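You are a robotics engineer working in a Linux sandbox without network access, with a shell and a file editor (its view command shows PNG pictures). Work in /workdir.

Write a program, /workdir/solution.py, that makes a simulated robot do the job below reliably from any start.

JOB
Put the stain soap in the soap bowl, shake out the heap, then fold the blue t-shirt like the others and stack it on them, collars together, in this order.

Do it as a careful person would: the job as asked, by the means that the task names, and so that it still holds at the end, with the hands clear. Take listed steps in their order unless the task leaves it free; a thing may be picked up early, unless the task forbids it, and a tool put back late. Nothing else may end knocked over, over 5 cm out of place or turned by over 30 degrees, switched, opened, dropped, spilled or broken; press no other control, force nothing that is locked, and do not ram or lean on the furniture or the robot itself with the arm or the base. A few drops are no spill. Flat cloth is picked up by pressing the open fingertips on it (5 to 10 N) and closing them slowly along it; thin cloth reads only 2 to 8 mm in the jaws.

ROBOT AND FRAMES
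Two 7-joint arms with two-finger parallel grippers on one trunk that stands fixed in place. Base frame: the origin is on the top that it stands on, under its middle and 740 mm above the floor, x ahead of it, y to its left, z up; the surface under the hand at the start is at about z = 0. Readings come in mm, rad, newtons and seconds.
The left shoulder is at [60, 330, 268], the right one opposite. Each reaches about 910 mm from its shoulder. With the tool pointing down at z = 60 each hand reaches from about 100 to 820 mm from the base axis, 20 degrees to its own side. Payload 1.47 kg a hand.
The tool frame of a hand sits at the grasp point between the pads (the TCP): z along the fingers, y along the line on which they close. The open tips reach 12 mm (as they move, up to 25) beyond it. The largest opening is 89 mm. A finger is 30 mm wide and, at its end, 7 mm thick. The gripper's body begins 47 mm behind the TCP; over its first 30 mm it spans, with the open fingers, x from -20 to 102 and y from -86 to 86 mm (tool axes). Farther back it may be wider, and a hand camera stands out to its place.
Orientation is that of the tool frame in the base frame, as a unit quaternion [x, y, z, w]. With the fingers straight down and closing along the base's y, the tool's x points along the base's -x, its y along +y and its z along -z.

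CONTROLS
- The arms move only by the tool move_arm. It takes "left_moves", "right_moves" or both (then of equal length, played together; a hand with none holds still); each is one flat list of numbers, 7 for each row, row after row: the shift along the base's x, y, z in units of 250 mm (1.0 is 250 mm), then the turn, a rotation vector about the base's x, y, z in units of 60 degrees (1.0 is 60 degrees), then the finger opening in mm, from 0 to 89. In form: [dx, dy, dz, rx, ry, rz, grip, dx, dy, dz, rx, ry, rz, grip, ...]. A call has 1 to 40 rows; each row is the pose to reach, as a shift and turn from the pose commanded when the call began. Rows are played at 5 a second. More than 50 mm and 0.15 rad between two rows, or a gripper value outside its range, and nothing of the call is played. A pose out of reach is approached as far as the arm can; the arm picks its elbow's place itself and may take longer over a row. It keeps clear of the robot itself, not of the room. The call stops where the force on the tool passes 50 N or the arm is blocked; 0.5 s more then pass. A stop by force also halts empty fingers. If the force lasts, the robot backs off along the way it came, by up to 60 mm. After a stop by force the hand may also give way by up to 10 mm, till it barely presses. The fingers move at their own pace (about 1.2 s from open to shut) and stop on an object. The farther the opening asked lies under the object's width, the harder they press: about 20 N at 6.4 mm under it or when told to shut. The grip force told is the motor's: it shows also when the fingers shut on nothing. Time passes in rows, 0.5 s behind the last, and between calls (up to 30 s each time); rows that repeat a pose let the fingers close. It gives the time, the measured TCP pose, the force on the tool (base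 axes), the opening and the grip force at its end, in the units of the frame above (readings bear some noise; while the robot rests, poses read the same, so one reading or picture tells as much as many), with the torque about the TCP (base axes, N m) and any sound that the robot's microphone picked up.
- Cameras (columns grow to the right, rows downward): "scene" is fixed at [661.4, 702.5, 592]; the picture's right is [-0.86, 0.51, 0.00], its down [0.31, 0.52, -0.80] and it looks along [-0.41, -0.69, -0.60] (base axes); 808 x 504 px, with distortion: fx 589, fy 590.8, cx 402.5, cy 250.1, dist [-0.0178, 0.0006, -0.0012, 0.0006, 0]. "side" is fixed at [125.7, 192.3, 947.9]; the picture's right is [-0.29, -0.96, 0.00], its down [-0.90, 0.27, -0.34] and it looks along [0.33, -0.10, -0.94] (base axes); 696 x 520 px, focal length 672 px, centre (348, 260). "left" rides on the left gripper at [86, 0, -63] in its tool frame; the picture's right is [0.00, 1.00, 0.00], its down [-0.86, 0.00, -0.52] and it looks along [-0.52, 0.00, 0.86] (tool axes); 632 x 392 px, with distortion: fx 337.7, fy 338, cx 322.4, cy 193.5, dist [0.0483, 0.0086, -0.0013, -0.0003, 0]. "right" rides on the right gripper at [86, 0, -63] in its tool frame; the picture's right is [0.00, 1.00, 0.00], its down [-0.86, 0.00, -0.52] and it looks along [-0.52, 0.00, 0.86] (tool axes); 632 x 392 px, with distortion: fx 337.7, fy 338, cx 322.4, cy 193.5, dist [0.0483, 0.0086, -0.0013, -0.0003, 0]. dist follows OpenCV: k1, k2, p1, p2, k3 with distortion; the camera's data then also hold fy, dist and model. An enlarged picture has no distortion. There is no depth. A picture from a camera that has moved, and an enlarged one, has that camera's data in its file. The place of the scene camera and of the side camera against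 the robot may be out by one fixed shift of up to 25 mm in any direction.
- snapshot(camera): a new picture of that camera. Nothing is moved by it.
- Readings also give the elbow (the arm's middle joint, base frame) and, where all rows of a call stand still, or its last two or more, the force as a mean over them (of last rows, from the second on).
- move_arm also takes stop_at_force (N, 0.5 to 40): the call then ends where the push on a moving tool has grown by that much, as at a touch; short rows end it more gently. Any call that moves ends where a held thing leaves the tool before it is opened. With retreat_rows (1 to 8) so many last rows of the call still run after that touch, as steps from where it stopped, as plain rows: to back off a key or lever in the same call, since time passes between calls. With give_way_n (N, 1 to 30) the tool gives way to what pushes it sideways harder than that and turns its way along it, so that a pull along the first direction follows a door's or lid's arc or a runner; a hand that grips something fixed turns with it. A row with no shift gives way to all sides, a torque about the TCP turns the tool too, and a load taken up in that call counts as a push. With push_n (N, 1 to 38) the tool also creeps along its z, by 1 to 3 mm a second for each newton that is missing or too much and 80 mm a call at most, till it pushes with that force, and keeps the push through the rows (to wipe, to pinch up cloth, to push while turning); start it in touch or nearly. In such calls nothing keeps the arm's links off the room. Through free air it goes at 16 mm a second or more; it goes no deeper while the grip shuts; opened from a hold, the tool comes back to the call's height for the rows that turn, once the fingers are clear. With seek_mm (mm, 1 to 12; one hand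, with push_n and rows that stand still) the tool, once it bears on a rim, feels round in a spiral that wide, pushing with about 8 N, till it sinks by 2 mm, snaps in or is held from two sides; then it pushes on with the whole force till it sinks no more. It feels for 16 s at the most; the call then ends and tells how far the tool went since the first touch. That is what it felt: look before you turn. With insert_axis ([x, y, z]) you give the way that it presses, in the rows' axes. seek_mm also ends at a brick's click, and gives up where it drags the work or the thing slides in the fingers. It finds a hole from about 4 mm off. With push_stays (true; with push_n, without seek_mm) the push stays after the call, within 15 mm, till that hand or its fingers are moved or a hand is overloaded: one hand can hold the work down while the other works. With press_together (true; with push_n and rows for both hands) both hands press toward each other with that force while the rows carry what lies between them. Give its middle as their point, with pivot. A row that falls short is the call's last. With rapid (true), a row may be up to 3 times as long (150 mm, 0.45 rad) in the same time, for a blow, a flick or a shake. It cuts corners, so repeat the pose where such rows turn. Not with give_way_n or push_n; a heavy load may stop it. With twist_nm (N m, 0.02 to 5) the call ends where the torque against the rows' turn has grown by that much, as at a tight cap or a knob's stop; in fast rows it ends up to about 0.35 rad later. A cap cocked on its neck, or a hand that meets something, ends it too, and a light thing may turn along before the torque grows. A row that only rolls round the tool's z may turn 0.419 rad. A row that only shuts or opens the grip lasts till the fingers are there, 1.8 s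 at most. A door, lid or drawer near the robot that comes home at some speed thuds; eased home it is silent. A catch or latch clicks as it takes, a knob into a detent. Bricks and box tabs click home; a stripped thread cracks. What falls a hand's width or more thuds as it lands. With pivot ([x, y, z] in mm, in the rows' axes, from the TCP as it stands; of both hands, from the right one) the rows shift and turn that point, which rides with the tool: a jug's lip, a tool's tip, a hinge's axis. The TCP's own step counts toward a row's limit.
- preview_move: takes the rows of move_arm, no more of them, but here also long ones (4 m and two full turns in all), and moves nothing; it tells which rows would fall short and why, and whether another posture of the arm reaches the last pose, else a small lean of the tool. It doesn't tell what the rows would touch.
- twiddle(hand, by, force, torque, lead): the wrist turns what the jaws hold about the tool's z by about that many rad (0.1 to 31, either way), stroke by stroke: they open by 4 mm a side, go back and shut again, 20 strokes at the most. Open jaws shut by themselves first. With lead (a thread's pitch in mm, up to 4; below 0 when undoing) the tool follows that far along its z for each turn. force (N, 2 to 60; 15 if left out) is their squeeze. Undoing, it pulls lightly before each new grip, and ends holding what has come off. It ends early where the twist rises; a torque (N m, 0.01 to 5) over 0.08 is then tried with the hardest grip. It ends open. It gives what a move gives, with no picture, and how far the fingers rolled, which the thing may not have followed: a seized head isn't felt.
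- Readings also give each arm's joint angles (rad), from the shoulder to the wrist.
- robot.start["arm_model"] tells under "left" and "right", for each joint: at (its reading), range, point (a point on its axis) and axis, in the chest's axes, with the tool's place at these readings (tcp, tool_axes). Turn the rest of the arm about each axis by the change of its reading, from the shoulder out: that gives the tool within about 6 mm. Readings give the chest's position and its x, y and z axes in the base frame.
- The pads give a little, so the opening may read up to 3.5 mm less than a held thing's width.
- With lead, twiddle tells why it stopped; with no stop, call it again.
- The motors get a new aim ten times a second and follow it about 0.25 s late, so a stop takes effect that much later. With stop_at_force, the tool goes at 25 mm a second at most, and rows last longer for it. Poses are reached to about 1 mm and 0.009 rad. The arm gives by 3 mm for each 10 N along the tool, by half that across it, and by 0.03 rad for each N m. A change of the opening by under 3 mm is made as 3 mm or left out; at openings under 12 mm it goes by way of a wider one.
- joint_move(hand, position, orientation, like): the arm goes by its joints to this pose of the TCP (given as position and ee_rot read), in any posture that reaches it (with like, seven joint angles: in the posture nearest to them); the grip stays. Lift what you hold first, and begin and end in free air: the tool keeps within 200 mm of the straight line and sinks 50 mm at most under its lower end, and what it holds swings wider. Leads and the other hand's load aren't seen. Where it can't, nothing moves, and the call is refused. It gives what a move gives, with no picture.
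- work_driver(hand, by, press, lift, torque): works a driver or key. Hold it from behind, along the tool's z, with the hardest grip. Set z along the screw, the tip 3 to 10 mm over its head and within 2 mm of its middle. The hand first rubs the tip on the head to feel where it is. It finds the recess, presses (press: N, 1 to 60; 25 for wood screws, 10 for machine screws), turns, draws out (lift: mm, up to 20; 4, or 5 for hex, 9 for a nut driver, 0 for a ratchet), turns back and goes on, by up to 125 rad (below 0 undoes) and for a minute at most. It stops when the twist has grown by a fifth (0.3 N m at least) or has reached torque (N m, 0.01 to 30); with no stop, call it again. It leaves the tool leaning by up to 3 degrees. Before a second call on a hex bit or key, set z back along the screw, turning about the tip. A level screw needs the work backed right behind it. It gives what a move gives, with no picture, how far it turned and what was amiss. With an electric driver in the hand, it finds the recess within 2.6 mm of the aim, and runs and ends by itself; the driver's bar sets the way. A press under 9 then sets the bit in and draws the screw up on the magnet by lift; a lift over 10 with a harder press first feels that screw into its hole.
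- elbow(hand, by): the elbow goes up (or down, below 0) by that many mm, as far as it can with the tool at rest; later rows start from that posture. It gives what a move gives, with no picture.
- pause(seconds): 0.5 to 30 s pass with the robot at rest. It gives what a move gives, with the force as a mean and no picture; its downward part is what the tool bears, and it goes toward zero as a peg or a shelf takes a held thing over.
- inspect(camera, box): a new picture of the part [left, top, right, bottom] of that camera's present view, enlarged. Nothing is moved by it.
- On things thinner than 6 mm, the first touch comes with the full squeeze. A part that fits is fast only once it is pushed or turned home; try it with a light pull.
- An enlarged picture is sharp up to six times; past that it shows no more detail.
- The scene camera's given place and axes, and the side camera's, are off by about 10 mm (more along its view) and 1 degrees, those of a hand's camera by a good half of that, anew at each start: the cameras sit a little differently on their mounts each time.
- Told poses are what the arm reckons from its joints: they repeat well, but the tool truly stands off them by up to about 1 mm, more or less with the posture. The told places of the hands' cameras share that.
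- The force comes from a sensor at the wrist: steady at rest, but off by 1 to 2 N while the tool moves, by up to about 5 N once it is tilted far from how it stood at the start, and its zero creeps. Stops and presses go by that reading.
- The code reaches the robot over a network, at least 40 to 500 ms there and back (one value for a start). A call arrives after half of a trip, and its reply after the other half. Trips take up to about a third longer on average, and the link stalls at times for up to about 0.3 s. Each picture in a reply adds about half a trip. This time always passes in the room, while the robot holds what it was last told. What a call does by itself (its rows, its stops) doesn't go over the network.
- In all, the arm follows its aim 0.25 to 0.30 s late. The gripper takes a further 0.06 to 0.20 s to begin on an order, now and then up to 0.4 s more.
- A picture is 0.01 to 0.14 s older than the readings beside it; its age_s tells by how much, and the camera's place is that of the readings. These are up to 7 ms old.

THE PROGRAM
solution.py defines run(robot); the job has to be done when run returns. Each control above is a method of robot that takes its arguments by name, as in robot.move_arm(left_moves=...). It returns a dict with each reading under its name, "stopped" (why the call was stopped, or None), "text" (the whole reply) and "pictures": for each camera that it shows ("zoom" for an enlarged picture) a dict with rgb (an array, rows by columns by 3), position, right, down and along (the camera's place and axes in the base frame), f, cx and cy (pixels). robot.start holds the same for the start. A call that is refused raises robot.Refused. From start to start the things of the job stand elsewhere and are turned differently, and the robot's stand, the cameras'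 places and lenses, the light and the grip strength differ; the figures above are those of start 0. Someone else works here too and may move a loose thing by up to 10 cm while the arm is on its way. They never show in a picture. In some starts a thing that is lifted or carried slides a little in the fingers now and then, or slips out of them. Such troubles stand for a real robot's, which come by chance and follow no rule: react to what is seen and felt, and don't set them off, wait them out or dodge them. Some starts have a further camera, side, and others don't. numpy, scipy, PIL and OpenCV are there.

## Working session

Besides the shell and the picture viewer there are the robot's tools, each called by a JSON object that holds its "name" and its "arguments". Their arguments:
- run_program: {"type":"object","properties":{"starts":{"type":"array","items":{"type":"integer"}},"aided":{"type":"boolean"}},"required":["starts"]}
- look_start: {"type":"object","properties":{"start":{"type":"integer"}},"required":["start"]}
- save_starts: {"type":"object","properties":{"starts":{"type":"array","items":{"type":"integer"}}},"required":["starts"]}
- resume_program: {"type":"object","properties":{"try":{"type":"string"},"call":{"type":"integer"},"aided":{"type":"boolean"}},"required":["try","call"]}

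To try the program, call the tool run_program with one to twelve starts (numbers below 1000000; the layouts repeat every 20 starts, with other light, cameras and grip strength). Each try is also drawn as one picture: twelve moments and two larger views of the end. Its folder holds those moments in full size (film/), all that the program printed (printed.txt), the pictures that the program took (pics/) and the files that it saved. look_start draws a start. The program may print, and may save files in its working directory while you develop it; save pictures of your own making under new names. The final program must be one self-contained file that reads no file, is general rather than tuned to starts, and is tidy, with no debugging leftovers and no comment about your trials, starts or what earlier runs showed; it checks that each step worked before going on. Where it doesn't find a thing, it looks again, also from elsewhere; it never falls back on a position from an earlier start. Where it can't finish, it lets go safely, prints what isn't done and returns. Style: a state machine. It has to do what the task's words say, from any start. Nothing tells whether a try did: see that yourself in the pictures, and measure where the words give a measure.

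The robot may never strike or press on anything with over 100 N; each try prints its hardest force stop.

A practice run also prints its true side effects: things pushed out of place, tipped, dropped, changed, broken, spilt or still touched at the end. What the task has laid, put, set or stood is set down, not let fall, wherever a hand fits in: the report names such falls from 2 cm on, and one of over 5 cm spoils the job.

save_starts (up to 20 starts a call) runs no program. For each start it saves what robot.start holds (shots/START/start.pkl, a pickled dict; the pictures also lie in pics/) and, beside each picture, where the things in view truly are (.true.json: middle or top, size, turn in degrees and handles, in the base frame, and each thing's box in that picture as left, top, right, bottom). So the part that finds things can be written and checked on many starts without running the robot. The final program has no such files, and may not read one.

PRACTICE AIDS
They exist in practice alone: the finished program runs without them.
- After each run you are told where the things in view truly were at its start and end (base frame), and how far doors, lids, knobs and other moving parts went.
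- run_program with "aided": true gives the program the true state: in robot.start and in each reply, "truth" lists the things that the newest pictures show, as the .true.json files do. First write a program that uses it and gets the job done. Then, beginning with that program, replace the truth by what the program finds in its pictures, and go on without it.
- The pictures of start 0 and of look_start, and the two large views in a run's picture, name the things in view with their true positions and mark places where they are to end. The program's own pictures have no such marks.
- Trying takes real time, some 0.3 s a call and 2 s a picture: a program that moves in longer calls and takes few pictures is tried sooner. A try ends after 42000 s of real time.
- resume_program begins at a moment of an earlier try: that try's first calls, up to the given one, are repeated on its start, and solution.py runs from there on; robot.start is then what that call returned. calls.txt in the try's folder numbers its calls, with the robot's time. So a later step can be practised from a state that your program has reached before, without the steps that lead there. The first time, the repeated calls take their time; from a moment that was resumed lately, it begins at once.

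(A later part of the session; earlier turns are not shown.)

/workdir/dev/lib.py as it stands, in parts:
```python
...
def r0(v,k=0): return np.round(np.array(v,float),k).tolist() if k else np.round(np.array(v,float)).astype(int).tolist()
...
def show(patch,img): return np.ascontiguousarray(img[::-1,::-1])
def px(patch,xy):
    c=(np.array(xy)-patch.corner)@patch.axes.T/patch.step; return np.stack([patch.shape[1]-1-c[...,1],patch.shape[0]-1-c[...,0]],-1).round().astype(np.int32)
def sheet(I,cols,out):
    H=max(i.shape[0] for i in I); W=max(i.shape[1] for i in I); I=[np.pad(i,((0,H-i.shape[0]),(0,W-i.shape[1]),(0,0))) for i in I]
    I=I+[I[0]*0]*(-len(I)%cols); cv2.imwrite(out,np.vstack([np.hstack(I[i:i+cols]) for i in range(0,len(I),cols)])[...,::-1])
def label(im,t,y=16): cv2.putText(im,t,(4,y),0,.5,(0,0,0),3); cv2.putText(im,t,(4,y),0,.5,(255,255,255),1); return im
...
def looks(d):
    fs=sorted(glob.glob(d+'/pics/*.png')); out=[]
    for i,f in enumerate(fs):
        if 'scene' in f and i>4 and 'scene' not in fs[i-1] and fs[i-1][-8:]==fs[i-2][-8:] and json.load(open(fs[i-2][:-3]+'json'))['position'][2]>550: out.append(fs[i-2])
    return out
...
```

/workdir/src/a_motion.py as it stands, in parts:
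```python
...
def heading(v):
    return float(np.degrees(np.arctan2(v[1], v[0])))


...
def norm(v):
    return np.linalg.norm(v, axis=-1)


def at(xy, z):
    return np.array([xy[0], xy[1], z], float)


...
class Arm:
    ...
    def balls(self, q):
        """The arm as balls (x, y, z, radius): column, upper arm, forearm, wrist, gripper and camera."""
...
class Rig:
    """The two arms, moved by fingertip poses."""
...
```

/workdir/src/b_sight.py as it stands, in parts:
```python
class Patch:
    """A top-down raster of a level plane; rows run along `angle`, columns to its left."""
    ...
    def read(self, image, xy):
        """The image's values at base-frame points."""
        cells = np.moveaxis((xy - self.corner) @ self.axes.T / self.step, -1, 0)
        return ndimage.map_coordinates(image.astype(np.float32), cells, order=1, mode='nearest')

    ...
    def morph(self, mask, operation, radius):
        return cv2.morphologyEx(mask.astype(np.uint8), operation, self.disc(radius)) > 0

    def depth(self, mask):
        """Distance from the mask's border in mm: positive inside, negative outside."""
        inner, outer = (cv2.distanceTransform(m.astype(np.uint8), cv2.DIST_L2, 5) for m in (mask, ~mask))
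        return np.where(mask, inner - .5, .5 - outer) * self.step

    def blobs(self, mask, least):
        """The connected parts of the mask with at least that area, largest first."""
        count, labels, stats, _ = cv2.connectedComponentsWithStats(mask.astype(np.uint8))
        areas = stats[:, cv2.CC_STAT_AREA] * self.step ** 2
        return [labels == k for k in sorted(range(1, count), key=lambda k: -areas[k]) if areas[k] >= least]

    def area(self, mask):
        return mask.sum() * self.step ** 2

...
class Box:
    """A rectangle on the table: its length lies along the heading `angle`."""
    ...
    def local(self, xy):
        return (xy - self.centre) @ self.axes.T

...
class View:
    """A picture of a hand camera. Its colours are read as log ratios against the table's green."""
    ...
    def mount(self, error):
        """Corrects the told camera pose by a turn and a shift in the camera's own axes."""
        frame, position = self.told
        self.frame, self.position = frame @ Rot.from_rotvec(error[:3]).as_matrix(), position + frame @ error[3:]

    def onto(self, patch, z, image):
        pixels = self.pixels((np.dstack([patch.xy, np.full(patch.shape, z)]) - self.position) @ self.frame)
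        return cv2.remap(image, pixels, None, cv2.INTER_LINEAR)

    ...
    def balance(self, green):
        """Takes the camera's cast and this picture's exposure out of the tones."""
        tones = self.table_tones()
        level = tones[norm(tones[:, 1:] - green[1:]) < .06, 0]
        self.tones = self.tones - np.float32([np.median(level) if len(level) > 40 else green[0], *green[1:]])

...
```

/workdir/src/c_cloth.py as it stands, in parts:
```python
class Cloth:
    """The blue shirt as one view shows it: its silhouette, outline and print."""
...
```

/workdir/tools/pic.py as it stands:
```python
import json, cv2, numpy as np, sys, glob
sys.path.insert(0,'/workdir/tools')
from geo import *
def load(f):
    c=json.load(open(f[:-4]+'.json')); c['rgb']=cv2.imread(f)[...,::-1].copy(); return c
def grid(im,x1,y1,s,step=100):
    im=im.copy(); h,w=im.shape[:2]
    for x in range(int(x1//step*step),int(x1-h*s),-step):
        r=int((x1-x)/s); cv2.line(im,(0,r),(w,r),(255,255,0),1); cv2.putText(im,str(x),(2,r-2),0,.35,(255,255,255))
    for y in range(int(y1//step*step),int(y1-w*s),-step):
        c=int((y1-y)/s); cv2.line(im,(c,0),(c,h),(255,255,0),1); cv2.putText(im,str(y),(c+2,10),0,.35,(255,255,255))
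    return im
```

```bash
cd /workdir; for d in runs/009_start40 runs/010_start50; do grep -E "STATE survey|END|STATE size" $d/log.txt; done; for d in runs/010_start55 runs/009_start47 runs/010_start54; do echo == $d; sed -n '/STATE put_soap/,/STATE size_up/p' $d/log.txt | sed "s/{'own_corners.*//" | cut -c1-260; done; grep -l REFUSED runs/009*/log.txt runs/010*/log.txt; grep -h -E "^spot|^pile|^found" runs/009*/log.txt runs/010*/log.txt | paste - - - | cut -c1-260
```

```text
STATE survey n 0 t 0.0 real 0 07:22:00
STATE size_up n 41 t 66.4 real 336 07:27:37
END 110.0 real 585
STATE survey n 0 t 0.0 real 0 07:39:19
STATE size_up n 39 t 61.3 real 314 07:44:33
END 105.1 real 561
== runs/010_start55
STATE put_soap n 22 t 28.0 real 143 07:41:42
  23 move_arm t 32.7 real 19 1  R [326, -389, 404] 71.9 [-0.2, -0.3, 0.4]   | q [-0.2, -0.8, -0.0, 2.2, 0.0, 1.5, -0.0]
  24 joint_move t 34.5 real 9   R [503, -287, 213] 71.9 [0.0, -0.1, 0.3]   | q [0.0, -0.1, 0.1, 2.2, 0.0, 1.1, -0.6]
  25 snapshot t 0.0 real 2 right  
  26 move_arm t 36.1 real 7 4  R [500, -288, 74] 71.9 [0.0, 0.0, 0.0]   | q [0.0, 0.2, 0.1, 2.3, -0.0, 0.6, -0.6]
  27 snapshot t 0.0 real 1 right  
  28 move_arm t 38.8 real 11 1 {'stop_at_force': 8} R [499, -288, 28] 71.9 [-0.2, 0.0, 0.3]   | q [0.1, 0.3, 0.0, 2.4, 0.0, 0.5, -0.6]
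  29 move_arm t 40.2 real 8 1  R [500, -288, 28] 44.9 [-0.5, 0.1, 0.6]   | q [0.1, 0.3, 0.0, 2.4, 0.0, 0.5, -0.6]
  30 move_arm t 43.7 real 20 10  R [268, -100, 134] 44.9 [-0.3, 0.0, -0.9]   | q [0.4, -0.4, 0.4, 2.7, 0.2, 0.8, 0.4]
  31 move_arm t 46.5 real 17 7  R [163, 178, 187] 44.9 [0.1, 0.0, -0.9]  ['right hand out of reach, approached as far as the arm can: row 7 (row 7: the arm would meet the other arm; short by 4.0 mm and 0.0 rad)'] | q [0.6, 0.3, 0.9, 1.9, -0.3, 1.1, 1.7]
  32 snapshot t 0.0 real 3 right  
  33 move_arm t 48.0 real 8 3  R [162, 179, 72] 44.9 [-0.4, 0.5, -0.7]   | q [0.7, 0.5, 0.7, 2.0, -0.4, 0.8, 1.8]
  34 move_arm t 50.5 real 16 1 {'stop_at_force': 4} R [162, 178, 33] 44.9 [-0.2, 0.4, 0.1] stopped in row 1 (right hand): the force on the tool changed by as much as was asked; the commanded pose now lies on the row's line, as far along as the tool got  | q [0
  35 move_arm t 51.8 real 6 1  R [163, 179, 32] 58.1 [-0.1, -0.1, 0.0]   | q [0.8, 0.6, 0.7, 2.0, -0.5, 0.7, 1.9]
  36 move_arm t 53.0 real 7 4  R [162, 180, 129] 58.1 [-0.4, 0.4, -0.2]  ['right hand out of reach, approached as far as the arm can: row 3 (row 3: the arm would meet the other arm; short by 16.0 mm and 0.0 rad)'] | q [0.7, 0.4, 0.8, 2.0, -0.3, 0.9, 1.7]
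let_go
  37 move_arm t 53.9 real 4 3  R [162, 180, 129] 58.1 [-0.1, 0.2, 0.0]  ['right hand out of reach, approached as far as the arm can: row 1 (row 1: the arm would meet the other arm; short by 43.0 mm and 0.0 rad)'] | q [0.7, 0.4, 0.8, 2.0, -0.3, 0.9, 1.7]
STATE check_soap n 37 t 53.9 real 280 07:44:00
  38 joint_move t 56.9 real 14   R [326, -390, 404] 58.1 [-0.1, -0.4, 0.1]   | q [-0.2, -0.8, -0.0, 2.2, 0.0, 1.5, -0.0]
  39 joint_move t 60.2 real 16   L [120, 183, 422] 88.9 [0.1, 0.3, 0.2]   | q [2.0, -1.0, 0.1, 2.3, -0.5, 2.0, 1.8]
  40 snapshot t 0.0 real 2 left  
STATE size_up n 40 t 60.2 real 311 07:44:31
== runs/009_start47
STATE put_soap n 22 t 30.6 real 155 07:24:35
  23 move_arm t 35.0 real 18 1  R [326, -389, 404] 72.1 [0.0, -0.3, 0.1]   | q [-0.2, -0.8, -0.0, 2.2, 0.0, 1.5, -0.0]
  24 joint_move t 37.5 real 11   R [446, -217, 213] 72.1 [0.3, 0.0, 0.2]   | q [0.3, -0.2, 0.0, 2.3, 0.0, 1.0, 1.4]
  25 snapshot t 0.0 real 2 right  
  26 move_arm t 39.2 real 7 4  R [443, -214, 74] 72.1 [-0.3, -0.1, 0.0]   | q [0.3, 0.0, 0.0, 2.5, -0.0, 0.6, 1.4]
  27 snapshot t 0.0 real 2 right  
  28 move_arm t 42.0 real 12 1 {'stop_at_force': 8} R [443, -214, 28] 72.1 [0.1, -0.2, 0.2]   | q [0.3, 0.2, 0.0, 2.5, -0.0, 0.5, 1.4]
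  29 move_arm t 43.4 real 8 1  R [443, -214, 28] 44.8 [0.2, -0.3, 0.4]   | q [0.3, 0.2, 0.0, 2.5, -0.0, 0.5, 1.4]
  30 move_arm t 45.2 real 10 11  R [399, -159, 209] 9.4 [0.1, -0.4, 0.1] stopped in row 6 (right hand): the held thing left the tool; the commanded pose is now the measured one ['heard: thud'] | q [0.3, -0.3, 0.1, 2.4, 0.0, 1.0, 1.4]
let_go
  31 move_arm t 46.3 real 5 2  R [399, -159, 134] 9.4 [-0.1, 0.3, -0.1]   | q [0.3, -0.2, 0.2, 2.5, 0.0, 0.8, 1.5]
  32 move_arm t 51.1 real 23 3 {'stop_at_force': 4} R [399, -158, 30] 9.4 [0.0, -0.1, 0.2]   | q [0.3, 0.1, 0.2, 2.6, -0.0, 0.4, 1.5]
  33 move_arm t 53.2 real 10 1  R [399, -158, 30] 58.4 [0.1, 0.0, 0.1]   | q [0.3, 0.1, 0.2, 2.6, -0.0, 0.4, 1.5]
  34 move_arm t 54.5 real 6 3  R [399, -159, 160] 58.4 [0.2, -0.5, -0.2]   | q [0.3, -0.2, 0.2, 2.5, 0.0, 0.9, 1.4]
  35 joint_move t 57.0 real 12   R [326, -390, 403] 58.4 [0.3, -0.3, 0.4]   | q [-0.2, -0.8, -0.0, 2.2, 0.0, 1.5, -0.1]
STATE check_soap n 35 t 57.0 real 281 07:26:41
  36 joint_move t 61.7 real 22   L [178, 322, 422] 88.9 [1.8, 1.2, -1.0]   | q [0.8, -1.0, 0.0, 2.2, 2.8, -1.6, -2.4]
  37 snapshot t 0.0 real 2 left  
  38 joint_move t 66.8 real 22   L [325, 390, 404] 88.9 [0.6, 0.1, 0.2]   | q [-0.2, -0.8, 0.0, 2.2, 0.0, 1.5, -0.1]
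  39 move_arm t 68.3 real 8 1  R [326, -390, 404] 88.9 [0.3, -0.2, 0.2]   | q [-0.2, -0.8, -0.0, 2.2, 0.0, 1.5, -0.0]
  40 joint_move t 69.9 real 9   R [402, -214, 422] 88.9 [0.4, -0.6, -0.1]   | q [0.5, -0.8, 0.0, 2.3, -0.3, 1.1, 0.5]
  41 snapshot t 0.0 real 2 right  
STATE put_soap n 41 t 69.9 real 346 07:27:46
  42 move_arm t 71.7 real 8 1  R [402, -214, 422] 72.1 [0.3, -0.5, 0.2]   | q [0.5, -0.8, -0.0, 2.3, -0.3, 1.1, 0.5]
  43 joint_move t 73.7 real 11   R [432, -213, 213] 72.1 [0.0, -0.2, 0.2]   | q [0.3, -0.2, 0.0, 2.3, 0.0, 1.0, 1.6]
  44 snapshot t 0.0 real 3 right  
  45 move_arm t 75.5 real 8 4  R [432, -212, 74] 72.1 [0.5, -0.3, 0.0]   | q [0.3, 0.0, 0.0, 2.5, -0.0, 0.6, 1.6]
  46 snapshot t 0.0 real 2 right  
  47 move_arm t 78.2 real 12 1 {'stop_at_force': 8} R [431, -212, 28] 72.1 [0.1, 0.0, 0.0]   | q [0.3, 0.1, 0.0, 2.5, -0.0, 0.5, 1.6]
  48 move_arm t 79.7 real 8 1  R [431, -212, 28] 44.8 [0.4, -0.5, 0.1]   | q [0.3, 0.2, 0.0, 2.5, -0.0, 0.4, 1.6]
  49 move_arm t 82.6 real 19 11  R [250, 25, 209] 44.8 [0.2, -0.6, -0.9]   | q [0.6, -0.2, 0.5, 2.3, 0.1, 1.0, 1.9]
  50 move_arm t 85.4 real 18 7  R [218, 322, 188] 44.8 [0.1, -0.3, -0.6]   | q [1.1, 0.8, 0.5, 1.0, -0.4, 1.4, 2.0]
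  51 snapshot t 0.0 real 3 right  
  52 move_arm t 87.7 real 12 3  R [218, 322, 73] 44.8 [0.0, -0.6, -0.5]   | q [1.1, 0.9, 0.4, 1.2, -0.4, 1.1, 2.0]
  53 move_arm t 89.8 real 12 1 {'stop_at_force': 4} R [218, 322, 49] 44.8 [-0.1, -0.6, 0.3] stopped in row 1 (right hand): the force on the tool changed by as much as was asked; the commanded pose now lies on the row's line, as far along as the tool got  | q [
  54 move_arm t 91.8 real 12 3  R [218, 321, 186] 44.8 [-0.2, -0.6, -0.9]   | q [1.1, 0.8, 0.5, 1.0, -0.4, 1.4, 2.0]
  55 snapshot t 0.0 real 3 right  
  56 move_arm t 94.1 real 13 3  R [218, 322, 74] 44.8 [0.2, -0.2, -0.8]   | q [1.0, 0.9, 0.5, 1.2, -0.4, 1.1, 2.0]
  57 move_arm t 96.2 real 13 1 {'stop_at_force': 4} R [218, 322, 49] 44.8 [-0.1, -1.0, 0.5] stopped in row 1 (right hand): the force on the tool changed by as much as was asked; the commanded pose now lies on the row's line, as far along as the tool got  | q [
  58 move_arm t 97.4 real 10 3  R [218, 322, 186] 44.8 [-0.4, -0.6, -1.2]   | q [1.1, 0.8, 0.5, 1.0, -0.3, 1.4, 2.0]
  59 snapshot t 0.0 real 3 right  
  60 move_arm t 99.1 real 11 3  R [219, 322, 73] 44.8 [-0.2, -0.4, -0.9]   | q [1.0, 0.9, 0.5, 1.2, -0.4, 1.1, 2.0]
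  61 move_arm t 101.2 real 14 1 {'stop_at_force': 4} R [219, 323, 49] 44.8 [0.1, -0.6, 0.5] stopped in row 1 (right hand): the force on the tool changed by as much as was asked; the commanded pose now lies on the row's line, as far along as the tool got  | q [
let_go
  62 move_arm t 102.3 real 8 1 {'stop_at_force': 4} R [218, 323, 49] 44.8 [-0.3, -0.6, 0.9] stopped in row 1 (right hand): the force on the tool changed by as much as was asked; the commanded pose now lies on the row's line, as far along as the tool got  | q [
  63 move_arm t 104.3 real 11 1  R [218, 321, 48] 58.4 [0.3, -0.2, -0.2]   | q [1.1, 1.0, 0.4, 1.2, -0.4, 1.1, 2.0]
  64 move_arm t 105.6 real 7 3  R [218, 321, 178] 58.1 [0.2, -0.3, -0.4]   | q [1.1, 0.8, 0.5, 1.0, -0.3, 1.3, 2.0]
  65 joint_move t 108.8 real 15   R [326, -389, 404] 58.4 [0.3, -0.1, 0.2]   | q [-0.2, -0.8, -0.0, 2.2, 0.0, 1.5, -0.1]
STATE check_soap n 65 t 108.8 real 581 07:31:41
  66 joint_move t 114.0 real 23   L [176, 322, 422] 88.9 [1.9, 0.8, -0.8]   | q [0.8, -1.0, 0.0, 2.2, 2.8, -1.6, -2.4]
  67 snapshot t 0.0 real 3 left  
STATE size_up n 67 t 114.0 real 607 07:32:07
== runs/010_start54
STATE put_soap n 22 t 28.3 real 145 07:41:43
  23 move_arm t 33.0 real 19 1  R [326, -389, 404] 72.1 [-0.1, 0.4, 0.4]   | q [-0.2, -0.8, -0.0, 2.2, 0.0, 1.5, -0.0]
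  24 joint_move t 34.6 real 8   R [406, -232, 213] 72.1 [0.3, 0.3, 0.5]   | q [0.3, -0.4, 0.0, 2.4, 0.0, 1.1, -0.7]
  25 snapshot t 0.0 real 2 right  
  26 move_arm t 36.2 real 7 4  R [403, -237, 75] 72.1 [0.1, 0.3, 0.4]   | q [0.3, -0.1, 0.0, 2.6, -0.0, 0.6, -0.7]
  27 snapshot t 0.0 real 1 right  
  28 move_arm t 37.3 real 5 2  R [405, -232, 134] 72.1 [0.1, 0.1, -0.1]   | q [0.3, -0.2, 0.0, 2.6, 0.0, 0.8, -0.7]
STATE check_soap n 28 t 37.3 real 187 07:42:26
  29 joint_move t 38.9 real 7   R [326, -390, 404] 72.1 [-0.2, 0.2, -0.1]   | q [-0.2, -0.8, -0.0, 2.2, 0.0, 1.5, -0.0]
  30 joint_move t 42.0 real 15   L [153, 224, 422] 88.7 [0.1, -0.1, 0.2]   | q [1.8, -1.2, 0.1, 2.3, -0.5, 2.1, 1.6]
  31 snapshot t 0.0 real 1 left  
  32 joint_move t 45.3 real 15   L [326, 389, 404] 88.7 [0.2, 0.1, 0.0]   | q [-0.2, -0.8, -0.0, 2.2, 0.0, 1.5, -0.1]
  33 move_arm t 46.5 real 6 1  R [326, -389, 404] 88.7 [0.0, 0.1, 0.5]   | q [-0.2, -0.8, -0.0, 2.2, 0.0, 1.5, -0.0]
  34 joint_move t 48.0 real 6   R [362, -237, 421] 88.7 [-0.4, 0.2, -0.1]   | q [0.4, -0.9, 0.0, 2.4, -0.2, 1.2, 0.5]
  35 snapshot t 0.0 real 1 right  
STATE put_soap n 35 t 48.0 real 239 07:43:18
  36 move_arm t 49.5 real 6 1  R [362, -237, 422] 72.1 [-0.5, 0.2, 0.2]   | q [0.4, -0.9, 0.0, 2.4, -0.2, 1.2, 0.5]
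  37 joint_move t 51.4 real 9   R [455, -201, 213] 72.1 [0.1, 0.3, 0.3]   | q [0.3, -0.2, 0.0, 2.3, 0.0, 1.0, -0.6]
  38 snapshot t 0.0 real 2 right  
  39 move_arm t 53.0 real 6 4  R [452, -206, 74] 72.1 [0.2, 0.2, 0.3]   | q [0.3, 0.1, 0.0, 2.4, 0.0, 0.6, -0.6]
  40 snapshot t 0.0 real 1 right  
  41 move_arm t 55.5 real 11 1 {'stop_at_force': 8} R [452, -205, 28] 72.1 [0.1, 0.4, 0.4]   | q [0.3, 0.2, 0.0, 2.5, -0.0, 0.5, -0.6]
  42 move_arm t 56.9 real 7 1  R [452, -205, 28] 44.9 [0.0, 0.0, 0.9]   | q [0.3, 0.2, 0.0, 2.5, -0.0, 0.5, -0.6]
  43 move_arm t 60.3 real 21 10  R [257, -31, 208] 44.9 [0.2, 0.2, -0.5]   | q [0.5, -0.4, 0.4, 2.5, 0.2, 1.1, 0.3]
  44 move_arm t 62.2 real 12 6  R [196, 223, 186] 44.9 [-0.1, 0.1, -0.5]   | q [0.8, 0.4, 0.7, 1.7, -0.3, 1.1, 1.4]
  45 snapshot t 0.0 real 2 right  
  46 move_arm t 63.6 real 8 3  R [195, 224, 72] 44.9 [0.2, 0.2, -0.4]   | q [0.8, 0.6, 0.6, 1.8, -0.4, 0.9, 1.5]
  47 move_arm t 65.8 real 15 1 {'stop_at_force': 4} R [196, 223, 33] 44.9 [0.1, 0.2, 0.1]   | q [0.9, 0.7, 0.5, 1.8, -0.5, 0.8, 1.5]
  48 move_arm t 66.9 real 7 1  R [195, 223, 32] 58.1 [0.2, 0.2, 0.4]   | q [0.9, 0.7, 0.5, 1.8, -0.5, 0.8, 1.5]
  49 move_arm t 69.1 real 10 4  R [195, 224, 182] 58.1 [0.2, 0.3, 0.6]   | q [0.8, 0.4, 0.6, 1.7, -0.3, 1.1, 1.4]
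let_go
  50 joint_move t 71.5 real 13   R [326, -389, 403] 58.1 [-0.3, 0.4, 0.3]   | q [-0.2, -0.8, -0.0, 2.2, 0.0, 1.5, -0.0]
STATE check_soap n 50 t 71.5 real 370 07:45:29
  51 joint_move t 74.6 real 15   L [154, 224, 422] 88.7 [0.0, 0.0, -0.1]   | q [1.8, -1.2, 0.1, 2.3, -0.5, 2.1, 1.6]
  52 snapshot t 0.0 real 2 left  
STATE size_up n 52 t 74.6 real 388 07:45:46
runs/009_start44/log.txt
found bowl [261.31768799 417.91223145] soap [479.6, -76.6, 105.3, 69.9, 45.2] pile [482.5, -266.2, -10.9, 227.1, 204.7] table [304.0, 16.0, 90.0, 1148.0, 772.0]	spot [200.0, 40.0, 10.0, 0.0, 0.0]	pile [481.9, -265.0, -11.0, 226.8, 204.5]
found bowl [181.80549622 511.14816284] soap [473.2, 71.8, 21.8, 70.1, 45.5] pile [520.0, -166.7, -2.9, 227.8, 203.0] table [300.0, 108.0, 90.0, 1140.0, 780.0]	spot [210.0, -40.0, -20.0, 0.0, 0.0]	pile [520.9, -163.9, -2.9, 227.7, 203.7]
found bowl [ 119.34005737 -148.08357239] soap [560.6, 149.3, 76.0, 67.9, 43.1] pile [801.0, 225.6, 87.0, 226.5, 204.0] table [472.0, 0.0, 180.0, 1172.0, 780.0]	spot [280.0, -130.0, 60.0, 0.0, 0.0]	pile [800.5, 225.3, 87.6, 226.8, 203.2]
found bowl [240.06089783 175.1786499 ] soap [446.9, -252.4, 45.0, 70.7, 40.7] pile [521.2, -512.9, 5.9, 226.4, 203.2] table [300.0, -168.0, 90.0, 1180.0, 780.0]	spot [210.0, -200.0, 30.0, 0.0, 0.0]	pile [519.6, -511.4, 6.4, 227.7, 205.5]
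found bowl [210.34306335 318.32519531] soap [447.9, -127.4, 160.0, 65.1, 45.3] pile [476.6, -319.7, -18.4, 228.5, 205.6] table [300.0, -76.0, 90.0, 1172.0, 780.0]	spot [190.0, 30.0, 10.0, 0.0, 0.0]	pile [477.3, -319.5, -18.5, 228.4, 205.1]
found bowl [249.57504272 212.22932434] soap [451.0, -251.8, 116.6, 69.3, 43.6] pile [492.0, -531.5, 22.9, 228.0, 204.0] table [300.0, -176.0, 90.0, 1180.0, 780.0]	spot [200.0, -70.0, 0.0, 0.0, 0.0]	pile [490.2, -529.7, 23.0, 228.1, 205.9]
found bowl [228.125 273.625] soap [442.8, -189.4, 50.2, 71.7, 43.2] pile [478.2, -394.9, -11.3, 229.5, 206.0] table [300.0, -76.0, 90.0, 1172.0, 780.0]	spot [190.0, 0.0, 0.0, 0.0, 0.0]	pile [478.0, -393.9, -11.4, 228.6, 205.5]
found bowl [218.98529053 321.72790527] soap [445.8, -217.5, 116.6, 68.2, 44.7] pile [430.6, -471.5, 19.7, 227.4, 203.6] table [252.0, -124.0, 90.0, 1172.0, 780.0]	spot [150.0, 0.0, 0.0, 0.0, 0.0]	pile [429.8, -471.8, 19.7, 227.7, 205.5]
found bowl [261.19400024 236.525177  ] soap [462.3, -254.0, 23.6, 69.6, 46.7] pile [480.6, -516.0, -13.0, 227.4, 202.6] table [304.0, -172.0, 90.0, 1172.0, 772.0]	spot [190.0, -30.0, -10.0, 0.0, 0.0]	pile [479.0, -516.6, -12.8, 226.2, 204.3]
found bowl [211.11578369 204.86619568] soap [475.5, -264.0, 5.7, 69.4, 43.8] pile [478.8, -443.0, -18.4, 227.7, 204.2] table [300.0, -172.0, 90.0, 1172.0, 780.0]	spot [200.0, -70.0, 0.0, 0.0, 0.0]	pile [479.0, -442.3, -18.5, 227.1, 204.4]
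found bowl [223.59899902 364.67507935] soap [496.2, -155.8, 90.0, 67.5, 42.5] pile [508.7, -407.2, -13.9, 227.9, 205.4] table [304.0, -76.0, 90.0, 1172.0, 772.0]	spot [190.0, 0.0, 10.0, 0.0, 0.0]	pile [509.3, -406.6, -13.8, 228.2, 205.2]
found bowl [217.35281372 287.85302734] soap [501.9, -138.5, 156.8, 69.6, 46.0] pile [484.6, -384.0, 6.8, 227.3, 206.1] table [300.0, -76.0, 90.0, 1172.0, 780.0]	spot [180.0, 20.0, 0.0, 0.0, 0.0]	pile [484.9, -383.9, 6.6, 227.9, 205.7]
found bowl [263.00500488 270.54550171] soap [500.5, -305.2, 19.3, 70.4, 44.8] pile [512.6, -504.7, 11.4, 227.5, 204.0] table [300.0, -172.0, 90.0, 1172.0, 780.0]	spot [190.0, -10.0, 0.0, 0.0, 0.0]	pile [512.3, -502.1, 11.5, 227.5, 205.9]
found bowl [ 127.26815033 -154.70433044] soap [589.2, 170.9, 84.3, 67.2, 41.5] pile [835.1, 185.7, 98.0, 226.9, 204.1] table [476.0, -0.0, -0.0, 1180.0, 780.0]	spot [280.0, -140.0, 60.0, 0.0, 0.0]	pile [834.8, 184.7, 99.3, 227.0, 205.8]
found bowl [202.5        227.23146057] soap [481.2, -312.6, 30.5, 70.5, 44.6] pile [476.5, -525.8, -6.1, 225.9, 202.3] table [300.0, -172.0, 90.0, 1172.0, 780.0]	spot [190.0, -60.0, 10.0, 0.0, 0.0]	pile [476.1, -525.3, -5.8, 228.2, 203.8]
found bowl [194.20059204 223.89677429] soap [405.8, -232.6, 53.1, 70.0, 40.0] pile [435.8, -477.3, -11.1, 227.3, 203.9] table [248.0, -124.0, 90.0, 1172.0, 772.0]	spot [150.0, -40.0, 0.0, 0.0, 0.0]	pile [436.8, -474.7, -11.0, 226.9, 204.3]
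found bowl [160.92245483 182.23742676] soap [502.9, -287.3, 37.4, 70.1, 45.1] pile [507.5, -482.3, 14.3, 227.6, 204.9] table [304.0, -176.0, 90.0, 1180.0, 772.0]	spot [200.0, 40.0, -20.0, 0.0, 0.0]	pile [506.9, -478.9, 14.6, 228.0, 205.6]
found bowl [237.65991211 541.12585449] soap [451.0, 74.8, 52.1, 70.6, 44.1] pile [507.9, -198.0, -20.5, 228.1, 204.9] table [300.0, 112.0, 90.0, 1148.0, 780.0]	spot [210.0, -30.0, -30.0, 0.0, 0.0]	pile [508.4, -198.3, -20.5, 228.3, 205.1]
found bowl [225.37651062 367.14160156] soap [487.8, -158.8, 116.6, 66.0, 43.6] pile [509.6, -367.0, -15.4, 227.0, 205.2] table [304.0, -76.0, 90.0, 1172.0, 772.0]	spot [190.0, 0.0, 10.0, 0.0, 0.0]	pile [509.9, -366.7, -15.6, 227.2, 204.4]
found bowl [209.16166687 484.02603149] soap [432.0, 24.9, 123.7, 70.0, 45.1] pile [446.2, -240.6, 28.2, 228.5, 206.7] table [248.0, 72.0, 90.0, 1164.0, 772.0]	spot [150.0, 20.0, 20.0, 0.0, 0.0]	pile [447.2, -240.3, 28.2, 227.8, 206.0]
```

```bash
cd /workdir && cat >> dev/lib.py <<'EOF'
class Try:
    """A run with the events.pkl layer"""
    def __init__(s,d):
        if not os.path.isdir(d): d=sorted(glob.glob('/workdir/runs/*_start%s'%d))[-1]
        s.d=d; s.name=d.split('start')[-1]; s.E=pickle.load(open(d+'/events.pkl','rb')); c=[e for e in s.E if e['kind']=='calib'][-1]
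        s.green,s.err,s.table,s.bowl,s.pile=c['green'],c['errors'],B_(c['table']),c['bowl'],B_(c['pile'])
        s.pics={e['n']:e for e in s.E if e['kind']=='pic'}; s.looks=[e for e in s.E if e['kind']=='look']; s.takes=[e for e in s.E if e['kind']=='take']
    def rgb(s,n): return cv2.imread(s.d+'/v%03d.png'%n)[...,::-1].copy()
    def view(s,n):
        e=s.pics[n]; v=View(e['camera'],dict(e['data'],rgb=s.rgb(n)),e['opening']); v.balance(s.green[v.hand]); v.mount(s.err[v.hand]); return v
    def tagged(s,t): return [n for n,e in s.pics.items() if e['tag']==t]
    def truth(s,n,name='blue'): return next((t for t in s.pics[n]['truth'] or [] if name in t['name']),None)
def B_(b): return b and Box(b[:2],*b[2:])
def batch(*k): return [Try(d) for a in k for d in sorted(glob.glob('/workdir/runs/%03d_start*'%a),key=lambda d:int(d.split('start')[-1])) if os.path.exists(d+'/events.pkl')]
EOF
cat > dev/t2.py <<'EOF'
exec(open('/workdir/dev/lib.py').read()); I=[]
def nubs(c,r):
    p=c.patch; op=p.morph(c.mask,cv2.MORPH_OPEN,r); d=-p.depth(op); res=c.mask&(d>2); out=[]
    for b in p.blobs(res,20):
        k=np.unravel_index(np.where(b,d,-1).argmax(),b.shape); out.append((r0(F.local(p.xy[k])),r0(p.area(b)),r0(d[k])))
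    return out
for T in batch(9,10):
    n=T.looks[-1]['n']; b=T.truth(n); F=Box(b['centre'][:2],heading(np.array(b['neck'][:2])-b['centre'][:2]),0,0)
    for k in (n,T.tagged('close')[0]):
        v=T.view(k); c=Cloth(v,T.table); print(T.name,r0(v.position-at(c.centre,0)),c.whole,nubs(c,22)[:4])
    v=T.view(n); c=Cloth(v,T.table); q=Patch(F.centre,150,1.,F.angle); im=show(q,v.onto(q,4,v.rgb)); cv2.polylines(im,[px(q,c.outline)],True,(255,255,0),1); I.append(label(im,T.name))
sheet(I,5,'view/m.jpg')
T=Try('55'); rig=Rig(type('R',(),{'start':pickle.load(open('shots/15/start.pkl','rb'))}))
a=rig.arms['left'].balls(np.array([[-0.2,-0.8,0,2.2,0,1.5,0]]))[0]
for q in ([0.6,0.3,0.9,1.9,-0.3,1.1,1.7],[0.7,0.4,0.8,2.0,-0.3,0.9,1.7],[0.7,0.5,0.7,2.0,-0.4,0.8,1.8]):
    b=rig.arms['right'].balls(np.array([q]))[0]; D=norm(a[:,None,:3]-b[None,:,:3])-a[:,None,3]-b[None,:,3]; k=np.unravel_index(D.argmin(),D.shape); print(D.min(),k,a[k[0]],b[k[1]])
EOF
python dev/t2.py
```

```text
40 [1, -5, 451] True [([-129, 13], 96, 7), ([66, -89], 60, 7), ([120, -4], 48, 7), ([24, -97], 32, 5)]
40 [-1, -11, 341] True [([-129, 11], 108, 7), ([120, -2], 72, 7), ([68, -89], 36, 5), ([24, -97], 36, 5)]
41 [-1, -4, 448] True [([-128, 11], 128, 8), ([69, -91], 92, 9), ([118, 0], 44, 5), ([27, -98], 40, 5)]
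41 [-2, 0, 338] True [([-129, 11], 132, 8), ([69, -91], 64, 7), ([119, 0], 56, 5), ([28, -98], 20, 3)]
42 [6, -4, 447] True [([65, -91], 148, 9), ([-130, 9], 116, 7), ([24, -101], 68, 8), ([120, -7], 32, 6)]
42 [9, -2, 337] True [([-129, 2], 88, 7), ([69, -92], 84, 7), ([121, -8], 44, 7), ([23, -101], 28, 5)]
43 [9, -1, 455] True [([66, -94], 136, 9), ([-129, 1], 112, 9), ([22, -102], 56, 6), ([117, -1], 20, 3)]
43 [9, -5, 346] True [([-131, 6], 92, 7), ([67, -94], 72, 7), ([23, -102], 24, 5)]
44 [4, 8, 442] True [([65, -92], 84, 8), ([-129, 9], 84, 7), ([21, -100], 56, 7)]
44 [1, 3, 332] True [([-130, 9], 152, 9), ([65, -93], 84, 8), ([25, 85], 80, 9), ([11, 92], 40, 6)]
45 [7, 5, 451] True [([67, -92], 108, 8), ([-129, 10], 76, 6), ([121, -7], 52, 7), ([24, -101], 24, 5)]
45 [5, 3, 341] True [([-130, 12], 104, 7), ([122, -8], 68, 7), ([68, -93], 68, 7), ([25, 84], 64, 7)]
46 [2, -1, 453] True [([66, -91], 96, 9), ([-129, 11], 88, 7), ([18, -100], 56, 6), ([116, -7], 44, 5)]
46 [-2, -6, 342] True [([66, -93], 92, 9), ([-130, 11], 92, 7), ([20, -101], 40, 5), ([117, -5], 32, 5)]
47 [4, 4, 442] True [([65, -93], 116, 8), ([-127, 1], 72, 7), ([119, -6], 32, 5), ([25, -101], 24, 5)]
47 [1, 0, 332] True [([-6, 94], 980, 34), ([66, -94], 68, 8), ([-131, 13], 60, 5), ([26, 81], 48, 6)]
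48 [8, 2, 430] True [([65, -94], 72, 7), ([-130, 6], 72, 5), ([23, -102], 40, 5), ([119, -7], 20, 5)]
48 [4, 1, 320] True [([-131, 7], 72, 5), ([66, -94], 68, 7), ([24, -102], 40, 5), ([119, -8], 28, 5)]
49 [4, -5, 458] True [([67, -93], 124, 9), ([-129, 8], 72, 6), ([23, -102], 40, 6), ([119, -6], 28, 5)]
49 [3, -7, 348] True [([-127, 1], 88, 7), ([25, 80], 60, 7), ([67, -93], 56, 7), ([13, 89], 44, 5)]
50 [5, 3, 452] True [([67, -92], 144, 9), ([-129, 7], 76, 6), ([24, -101], 32, 6), ([119, -6], 28, 6)]
50 [0, -2, 343] True [([-131, 12], 88, 6), ([65, -93], 72, 8), ([120, -4], 44, 6), ([24, -101], 28, 6)]
51 [3, 1, 460] True [([-130, 10], 88, 6), ([67, -92], 64, 7), ([26, -101], 40, 6), ([122, -7], 20, 5)]
51 [2, 0, 350] True [([-130, 9], 96, 7), ([67, -93], 56, 7), ([121, -8], 32, 5), ([25, -101], 32, 5)]
52 [0, 2, 446] True [([68, -91], 212, 13), ([-128, 7], 112, 7), ([28, -98], 44, 5), ([119, -1], 36, 5)]
52 [2, 4, 336] True [([-130, 11], 92, 7), ([69, -90], 64, 7), ([27, -99], 40, 5), ([13, 89], 40, 5)]
53 [7, 5, 451] True [([67, -91], 180, 11), ([-130, 10], 116, 7), ([24, -99], 56, 7)]
53 [7, 4, 341] True [([68, -91], 96, 9), ([-130, 12], 88, 6), ([118, -9], 44, 5), ([24, -97], 40, 5)]
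54 [7, 2, 436] True [([65, -90], 152, 10), ([-129, 11], 80, 6), ([23, -98], 44, 6)]
54 [3, 1, 327] True [([65, -92], 68, 8), ([-130, 13], 68, 5), ([27, 83], 56, 7), ([11, 93], 40, 5)]
55 [-4, 3, 455] True [([69, -87], 120, 9), ([-130, 11], 76, 6), ([118, -8], 68, 6), ([24, -98], 64, 7)]
55 [-3, -3, 346] True [([-131, 13], 128, 8), ([70, -90], 100, 9), ([119, 3], 52, 5), ([26, -97], 40, 5)]
56 [1, 0, 437] True [([69, -91], 100, 9), ([-127, 7], 60, 6), ([21, -100], 44, 5), ([117, -7], 32, 5)]
56 [-3, 2, 328] True [([-128, 9], 88, 7), ([71, -90], 72, 7), ([21, -100], 44, 5), ([119, -7], 32, 5)]
57 [-3, 0, 451] True [([-130, 11], 64, 5), ([65, -93], 56, 7), ([119, -6], 32, 6), ([24, -100], 28, 6)]
57 [-4, -1, 341] True [([67, -92], 92, 9), ([-130, 10], 76, 6), ([119, -7], 32, 5), ([23, -100], 28, 5)]
58 [-1, 5, 443] True [([69, -91], 96, 9), ([-128, 13], 88, 6), ([25, -99], 76, 7), ([118, 0], 40, 5)]
58 [-3, 3, 332] True [([-130, 12], 124, 8), ([70, -91], 64, 7), ([26, -99], 40, 5)]
279 [8, -6, 444] True [([70, -88], 120, 9), ([-131, 7], 104, 8), ([18, -100], 60, 6), ([117, -7], 44, 5)]
279 [9, -10, 334] True [([70, -89], 108, 9), ([-131, 10], 92, 7), ([20, -100], 48, 5), ([118, -4], 36, 5)]
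57.29874519923348 (np.int64(3), np.int64(19)) [ 60.2 330.  268.   60. ] [146.90119787 218.65319972 243.1138044   26.        ]
41.41183654174864 (np.int64(2), np.int64(19)) [ 60.2        330.         191.33333333  60.        ] [123.17869537 221.15040781 170.85831682  26.        ]
74.05277212960021 (np.int64(1), np.int64(19)) [ 60.2        330.         114.66666667  60.        ] [177.04708093 221.04469232 124.27866288  26.        ]
```

View /workdir/view/m.jpg

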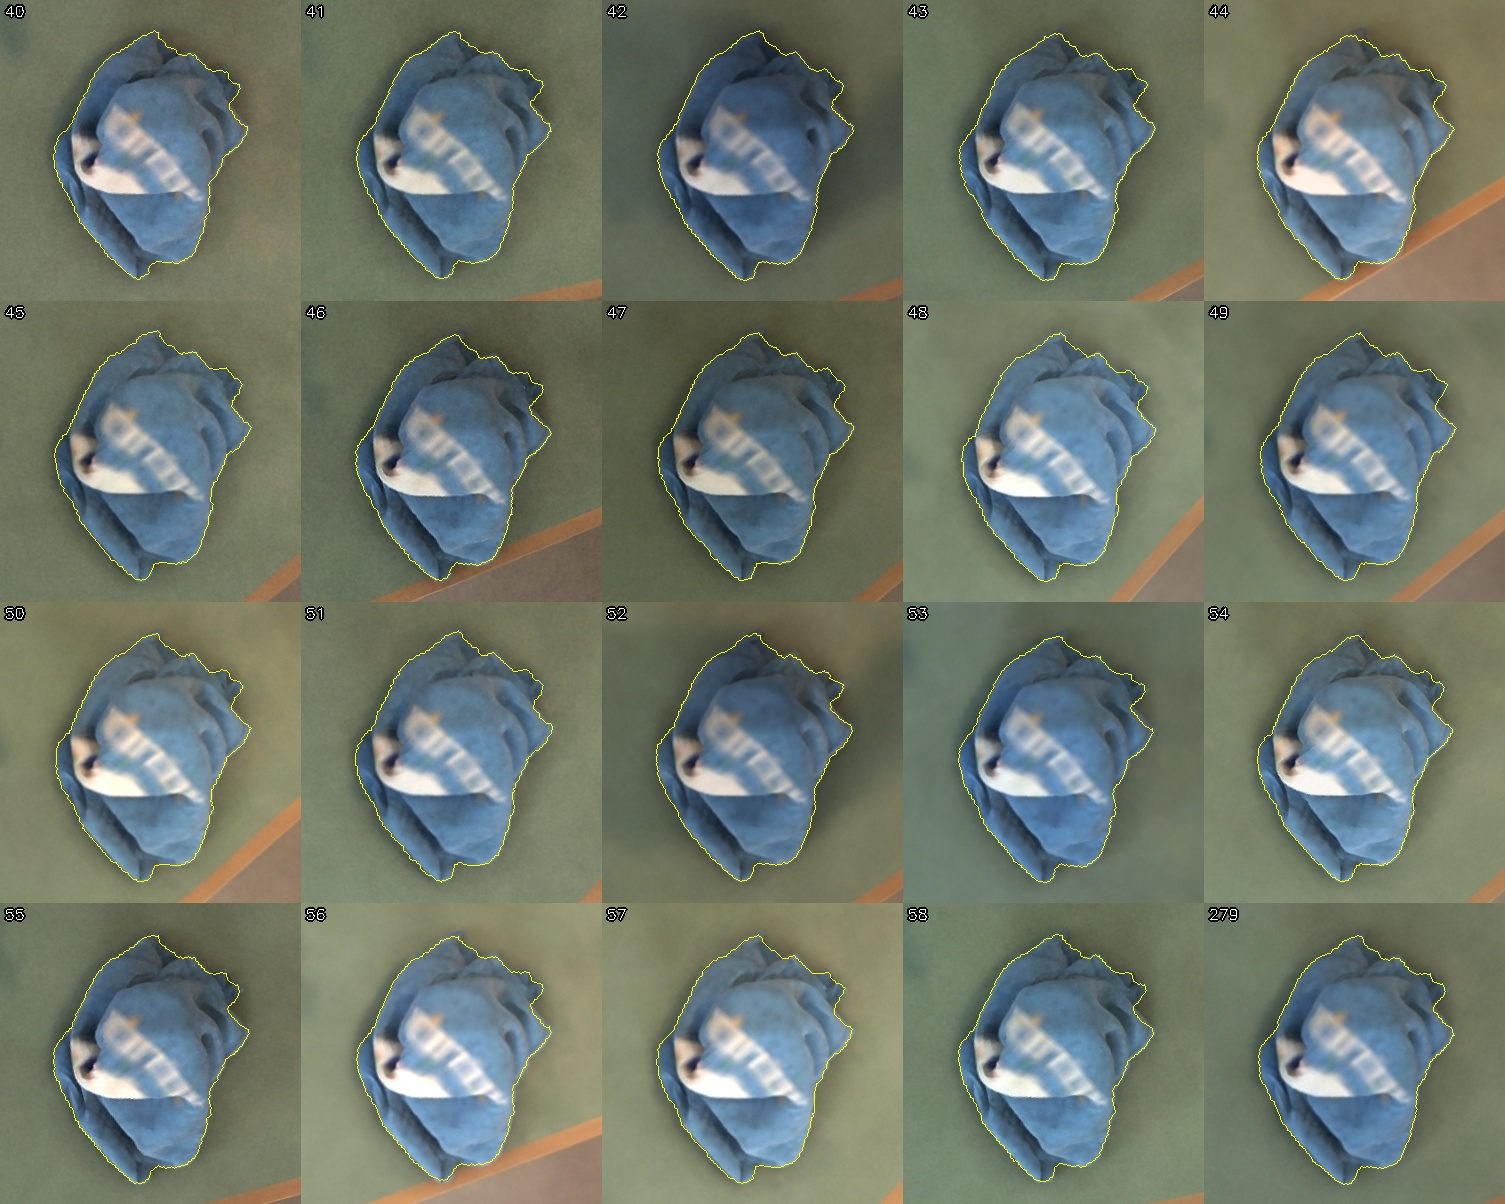

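```bash
cd /workdir && cat > dev/t2.py <<'EOF'
exec(open('/workdir/dev/lib.py').read()); C=[]
for T in batch(9,10):
    n=T.looks[-1]['n']; b=T.truth(n); F=Box(b['centre'][:2],heading(np.array(b['neck'][:2])-b['centre'][:2]),0,0)
    C.append((Cloth(T.view(n),T.table),F))
N=dict(S1=(67,-91),c1=(-129,8),c3=(119,-6),c2=(24,-99))
for r in (16,20,24,28,34):
  for th in (0,1.5,3):
    M=[]
    for c,F in C:
        p=c.patch; core=c.field>r; d=-p.depth(core)-r; res=c.mask&(d>th); A={k:1 for k in list(N)+['x']}
        for b in p.blobs(res,10):
            k=np.unravel_index(np.where(b,d,-1).argmax(),b.shape); l=F.local(p.xy[k]); nm=next((a for a,q in N.items() if norm(l-q)<18),'x'); A[nm]=max(A[nm],p.area(b))
        M.append(min(A['S1'],A['c1'])/max(A['c3'],A['c2'],A['x']))
    print(r,th,np.round(np.sort(M)[[0,1,2,3,10]],2))
EOF
python dev/t2.py
```

```text
16 0 [0.83 0.88 0.91 0.92 1.22]
16 1.5 [0.04 0.04 0.05 0.44 1.11]
16 3 [0.04 0.05 0.05 0.05 1.  ]
20 0 [1.   1.   1.04 1.07 1.2 ]
20 1.5 [1.   1.06 1.12 1.15 1.4 ]
20 3 [0.7  0.75 0.88 1.   1.44]
24 0 [1.02 1.05 1.05 1.06 1.3 ]
24 1.5 [0.82 1.03 1.07 1.23 1.55]
24 3 [0.86 1.   1.04 1.21 1.74]
28 0 [0.89 1.02 1.04 1.04 1.16]
28 1.5 [0.94 1.03 1.06 1.09 1.27]
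28 3 [0.96 1.   1.   1.   1.55]
34 0 [0.77 0.84 0.88 0.89 1.04]
34 1.5 [0.73 0.83 0.89 0.92 1.06]
34 3 [0.73 0.8  0.89 0.93 1.11]
```

```bash
cd /workdir && python - <<'EOF'
import cv2,numpy as np
d='runs/009_start47/'
cv2.imwrite('view/m.jpg',np.hstack([cv2.imread(d+'v%03d.png'%n) for n in (41,51,67)]))
EOF
```

```text
(no output)
```

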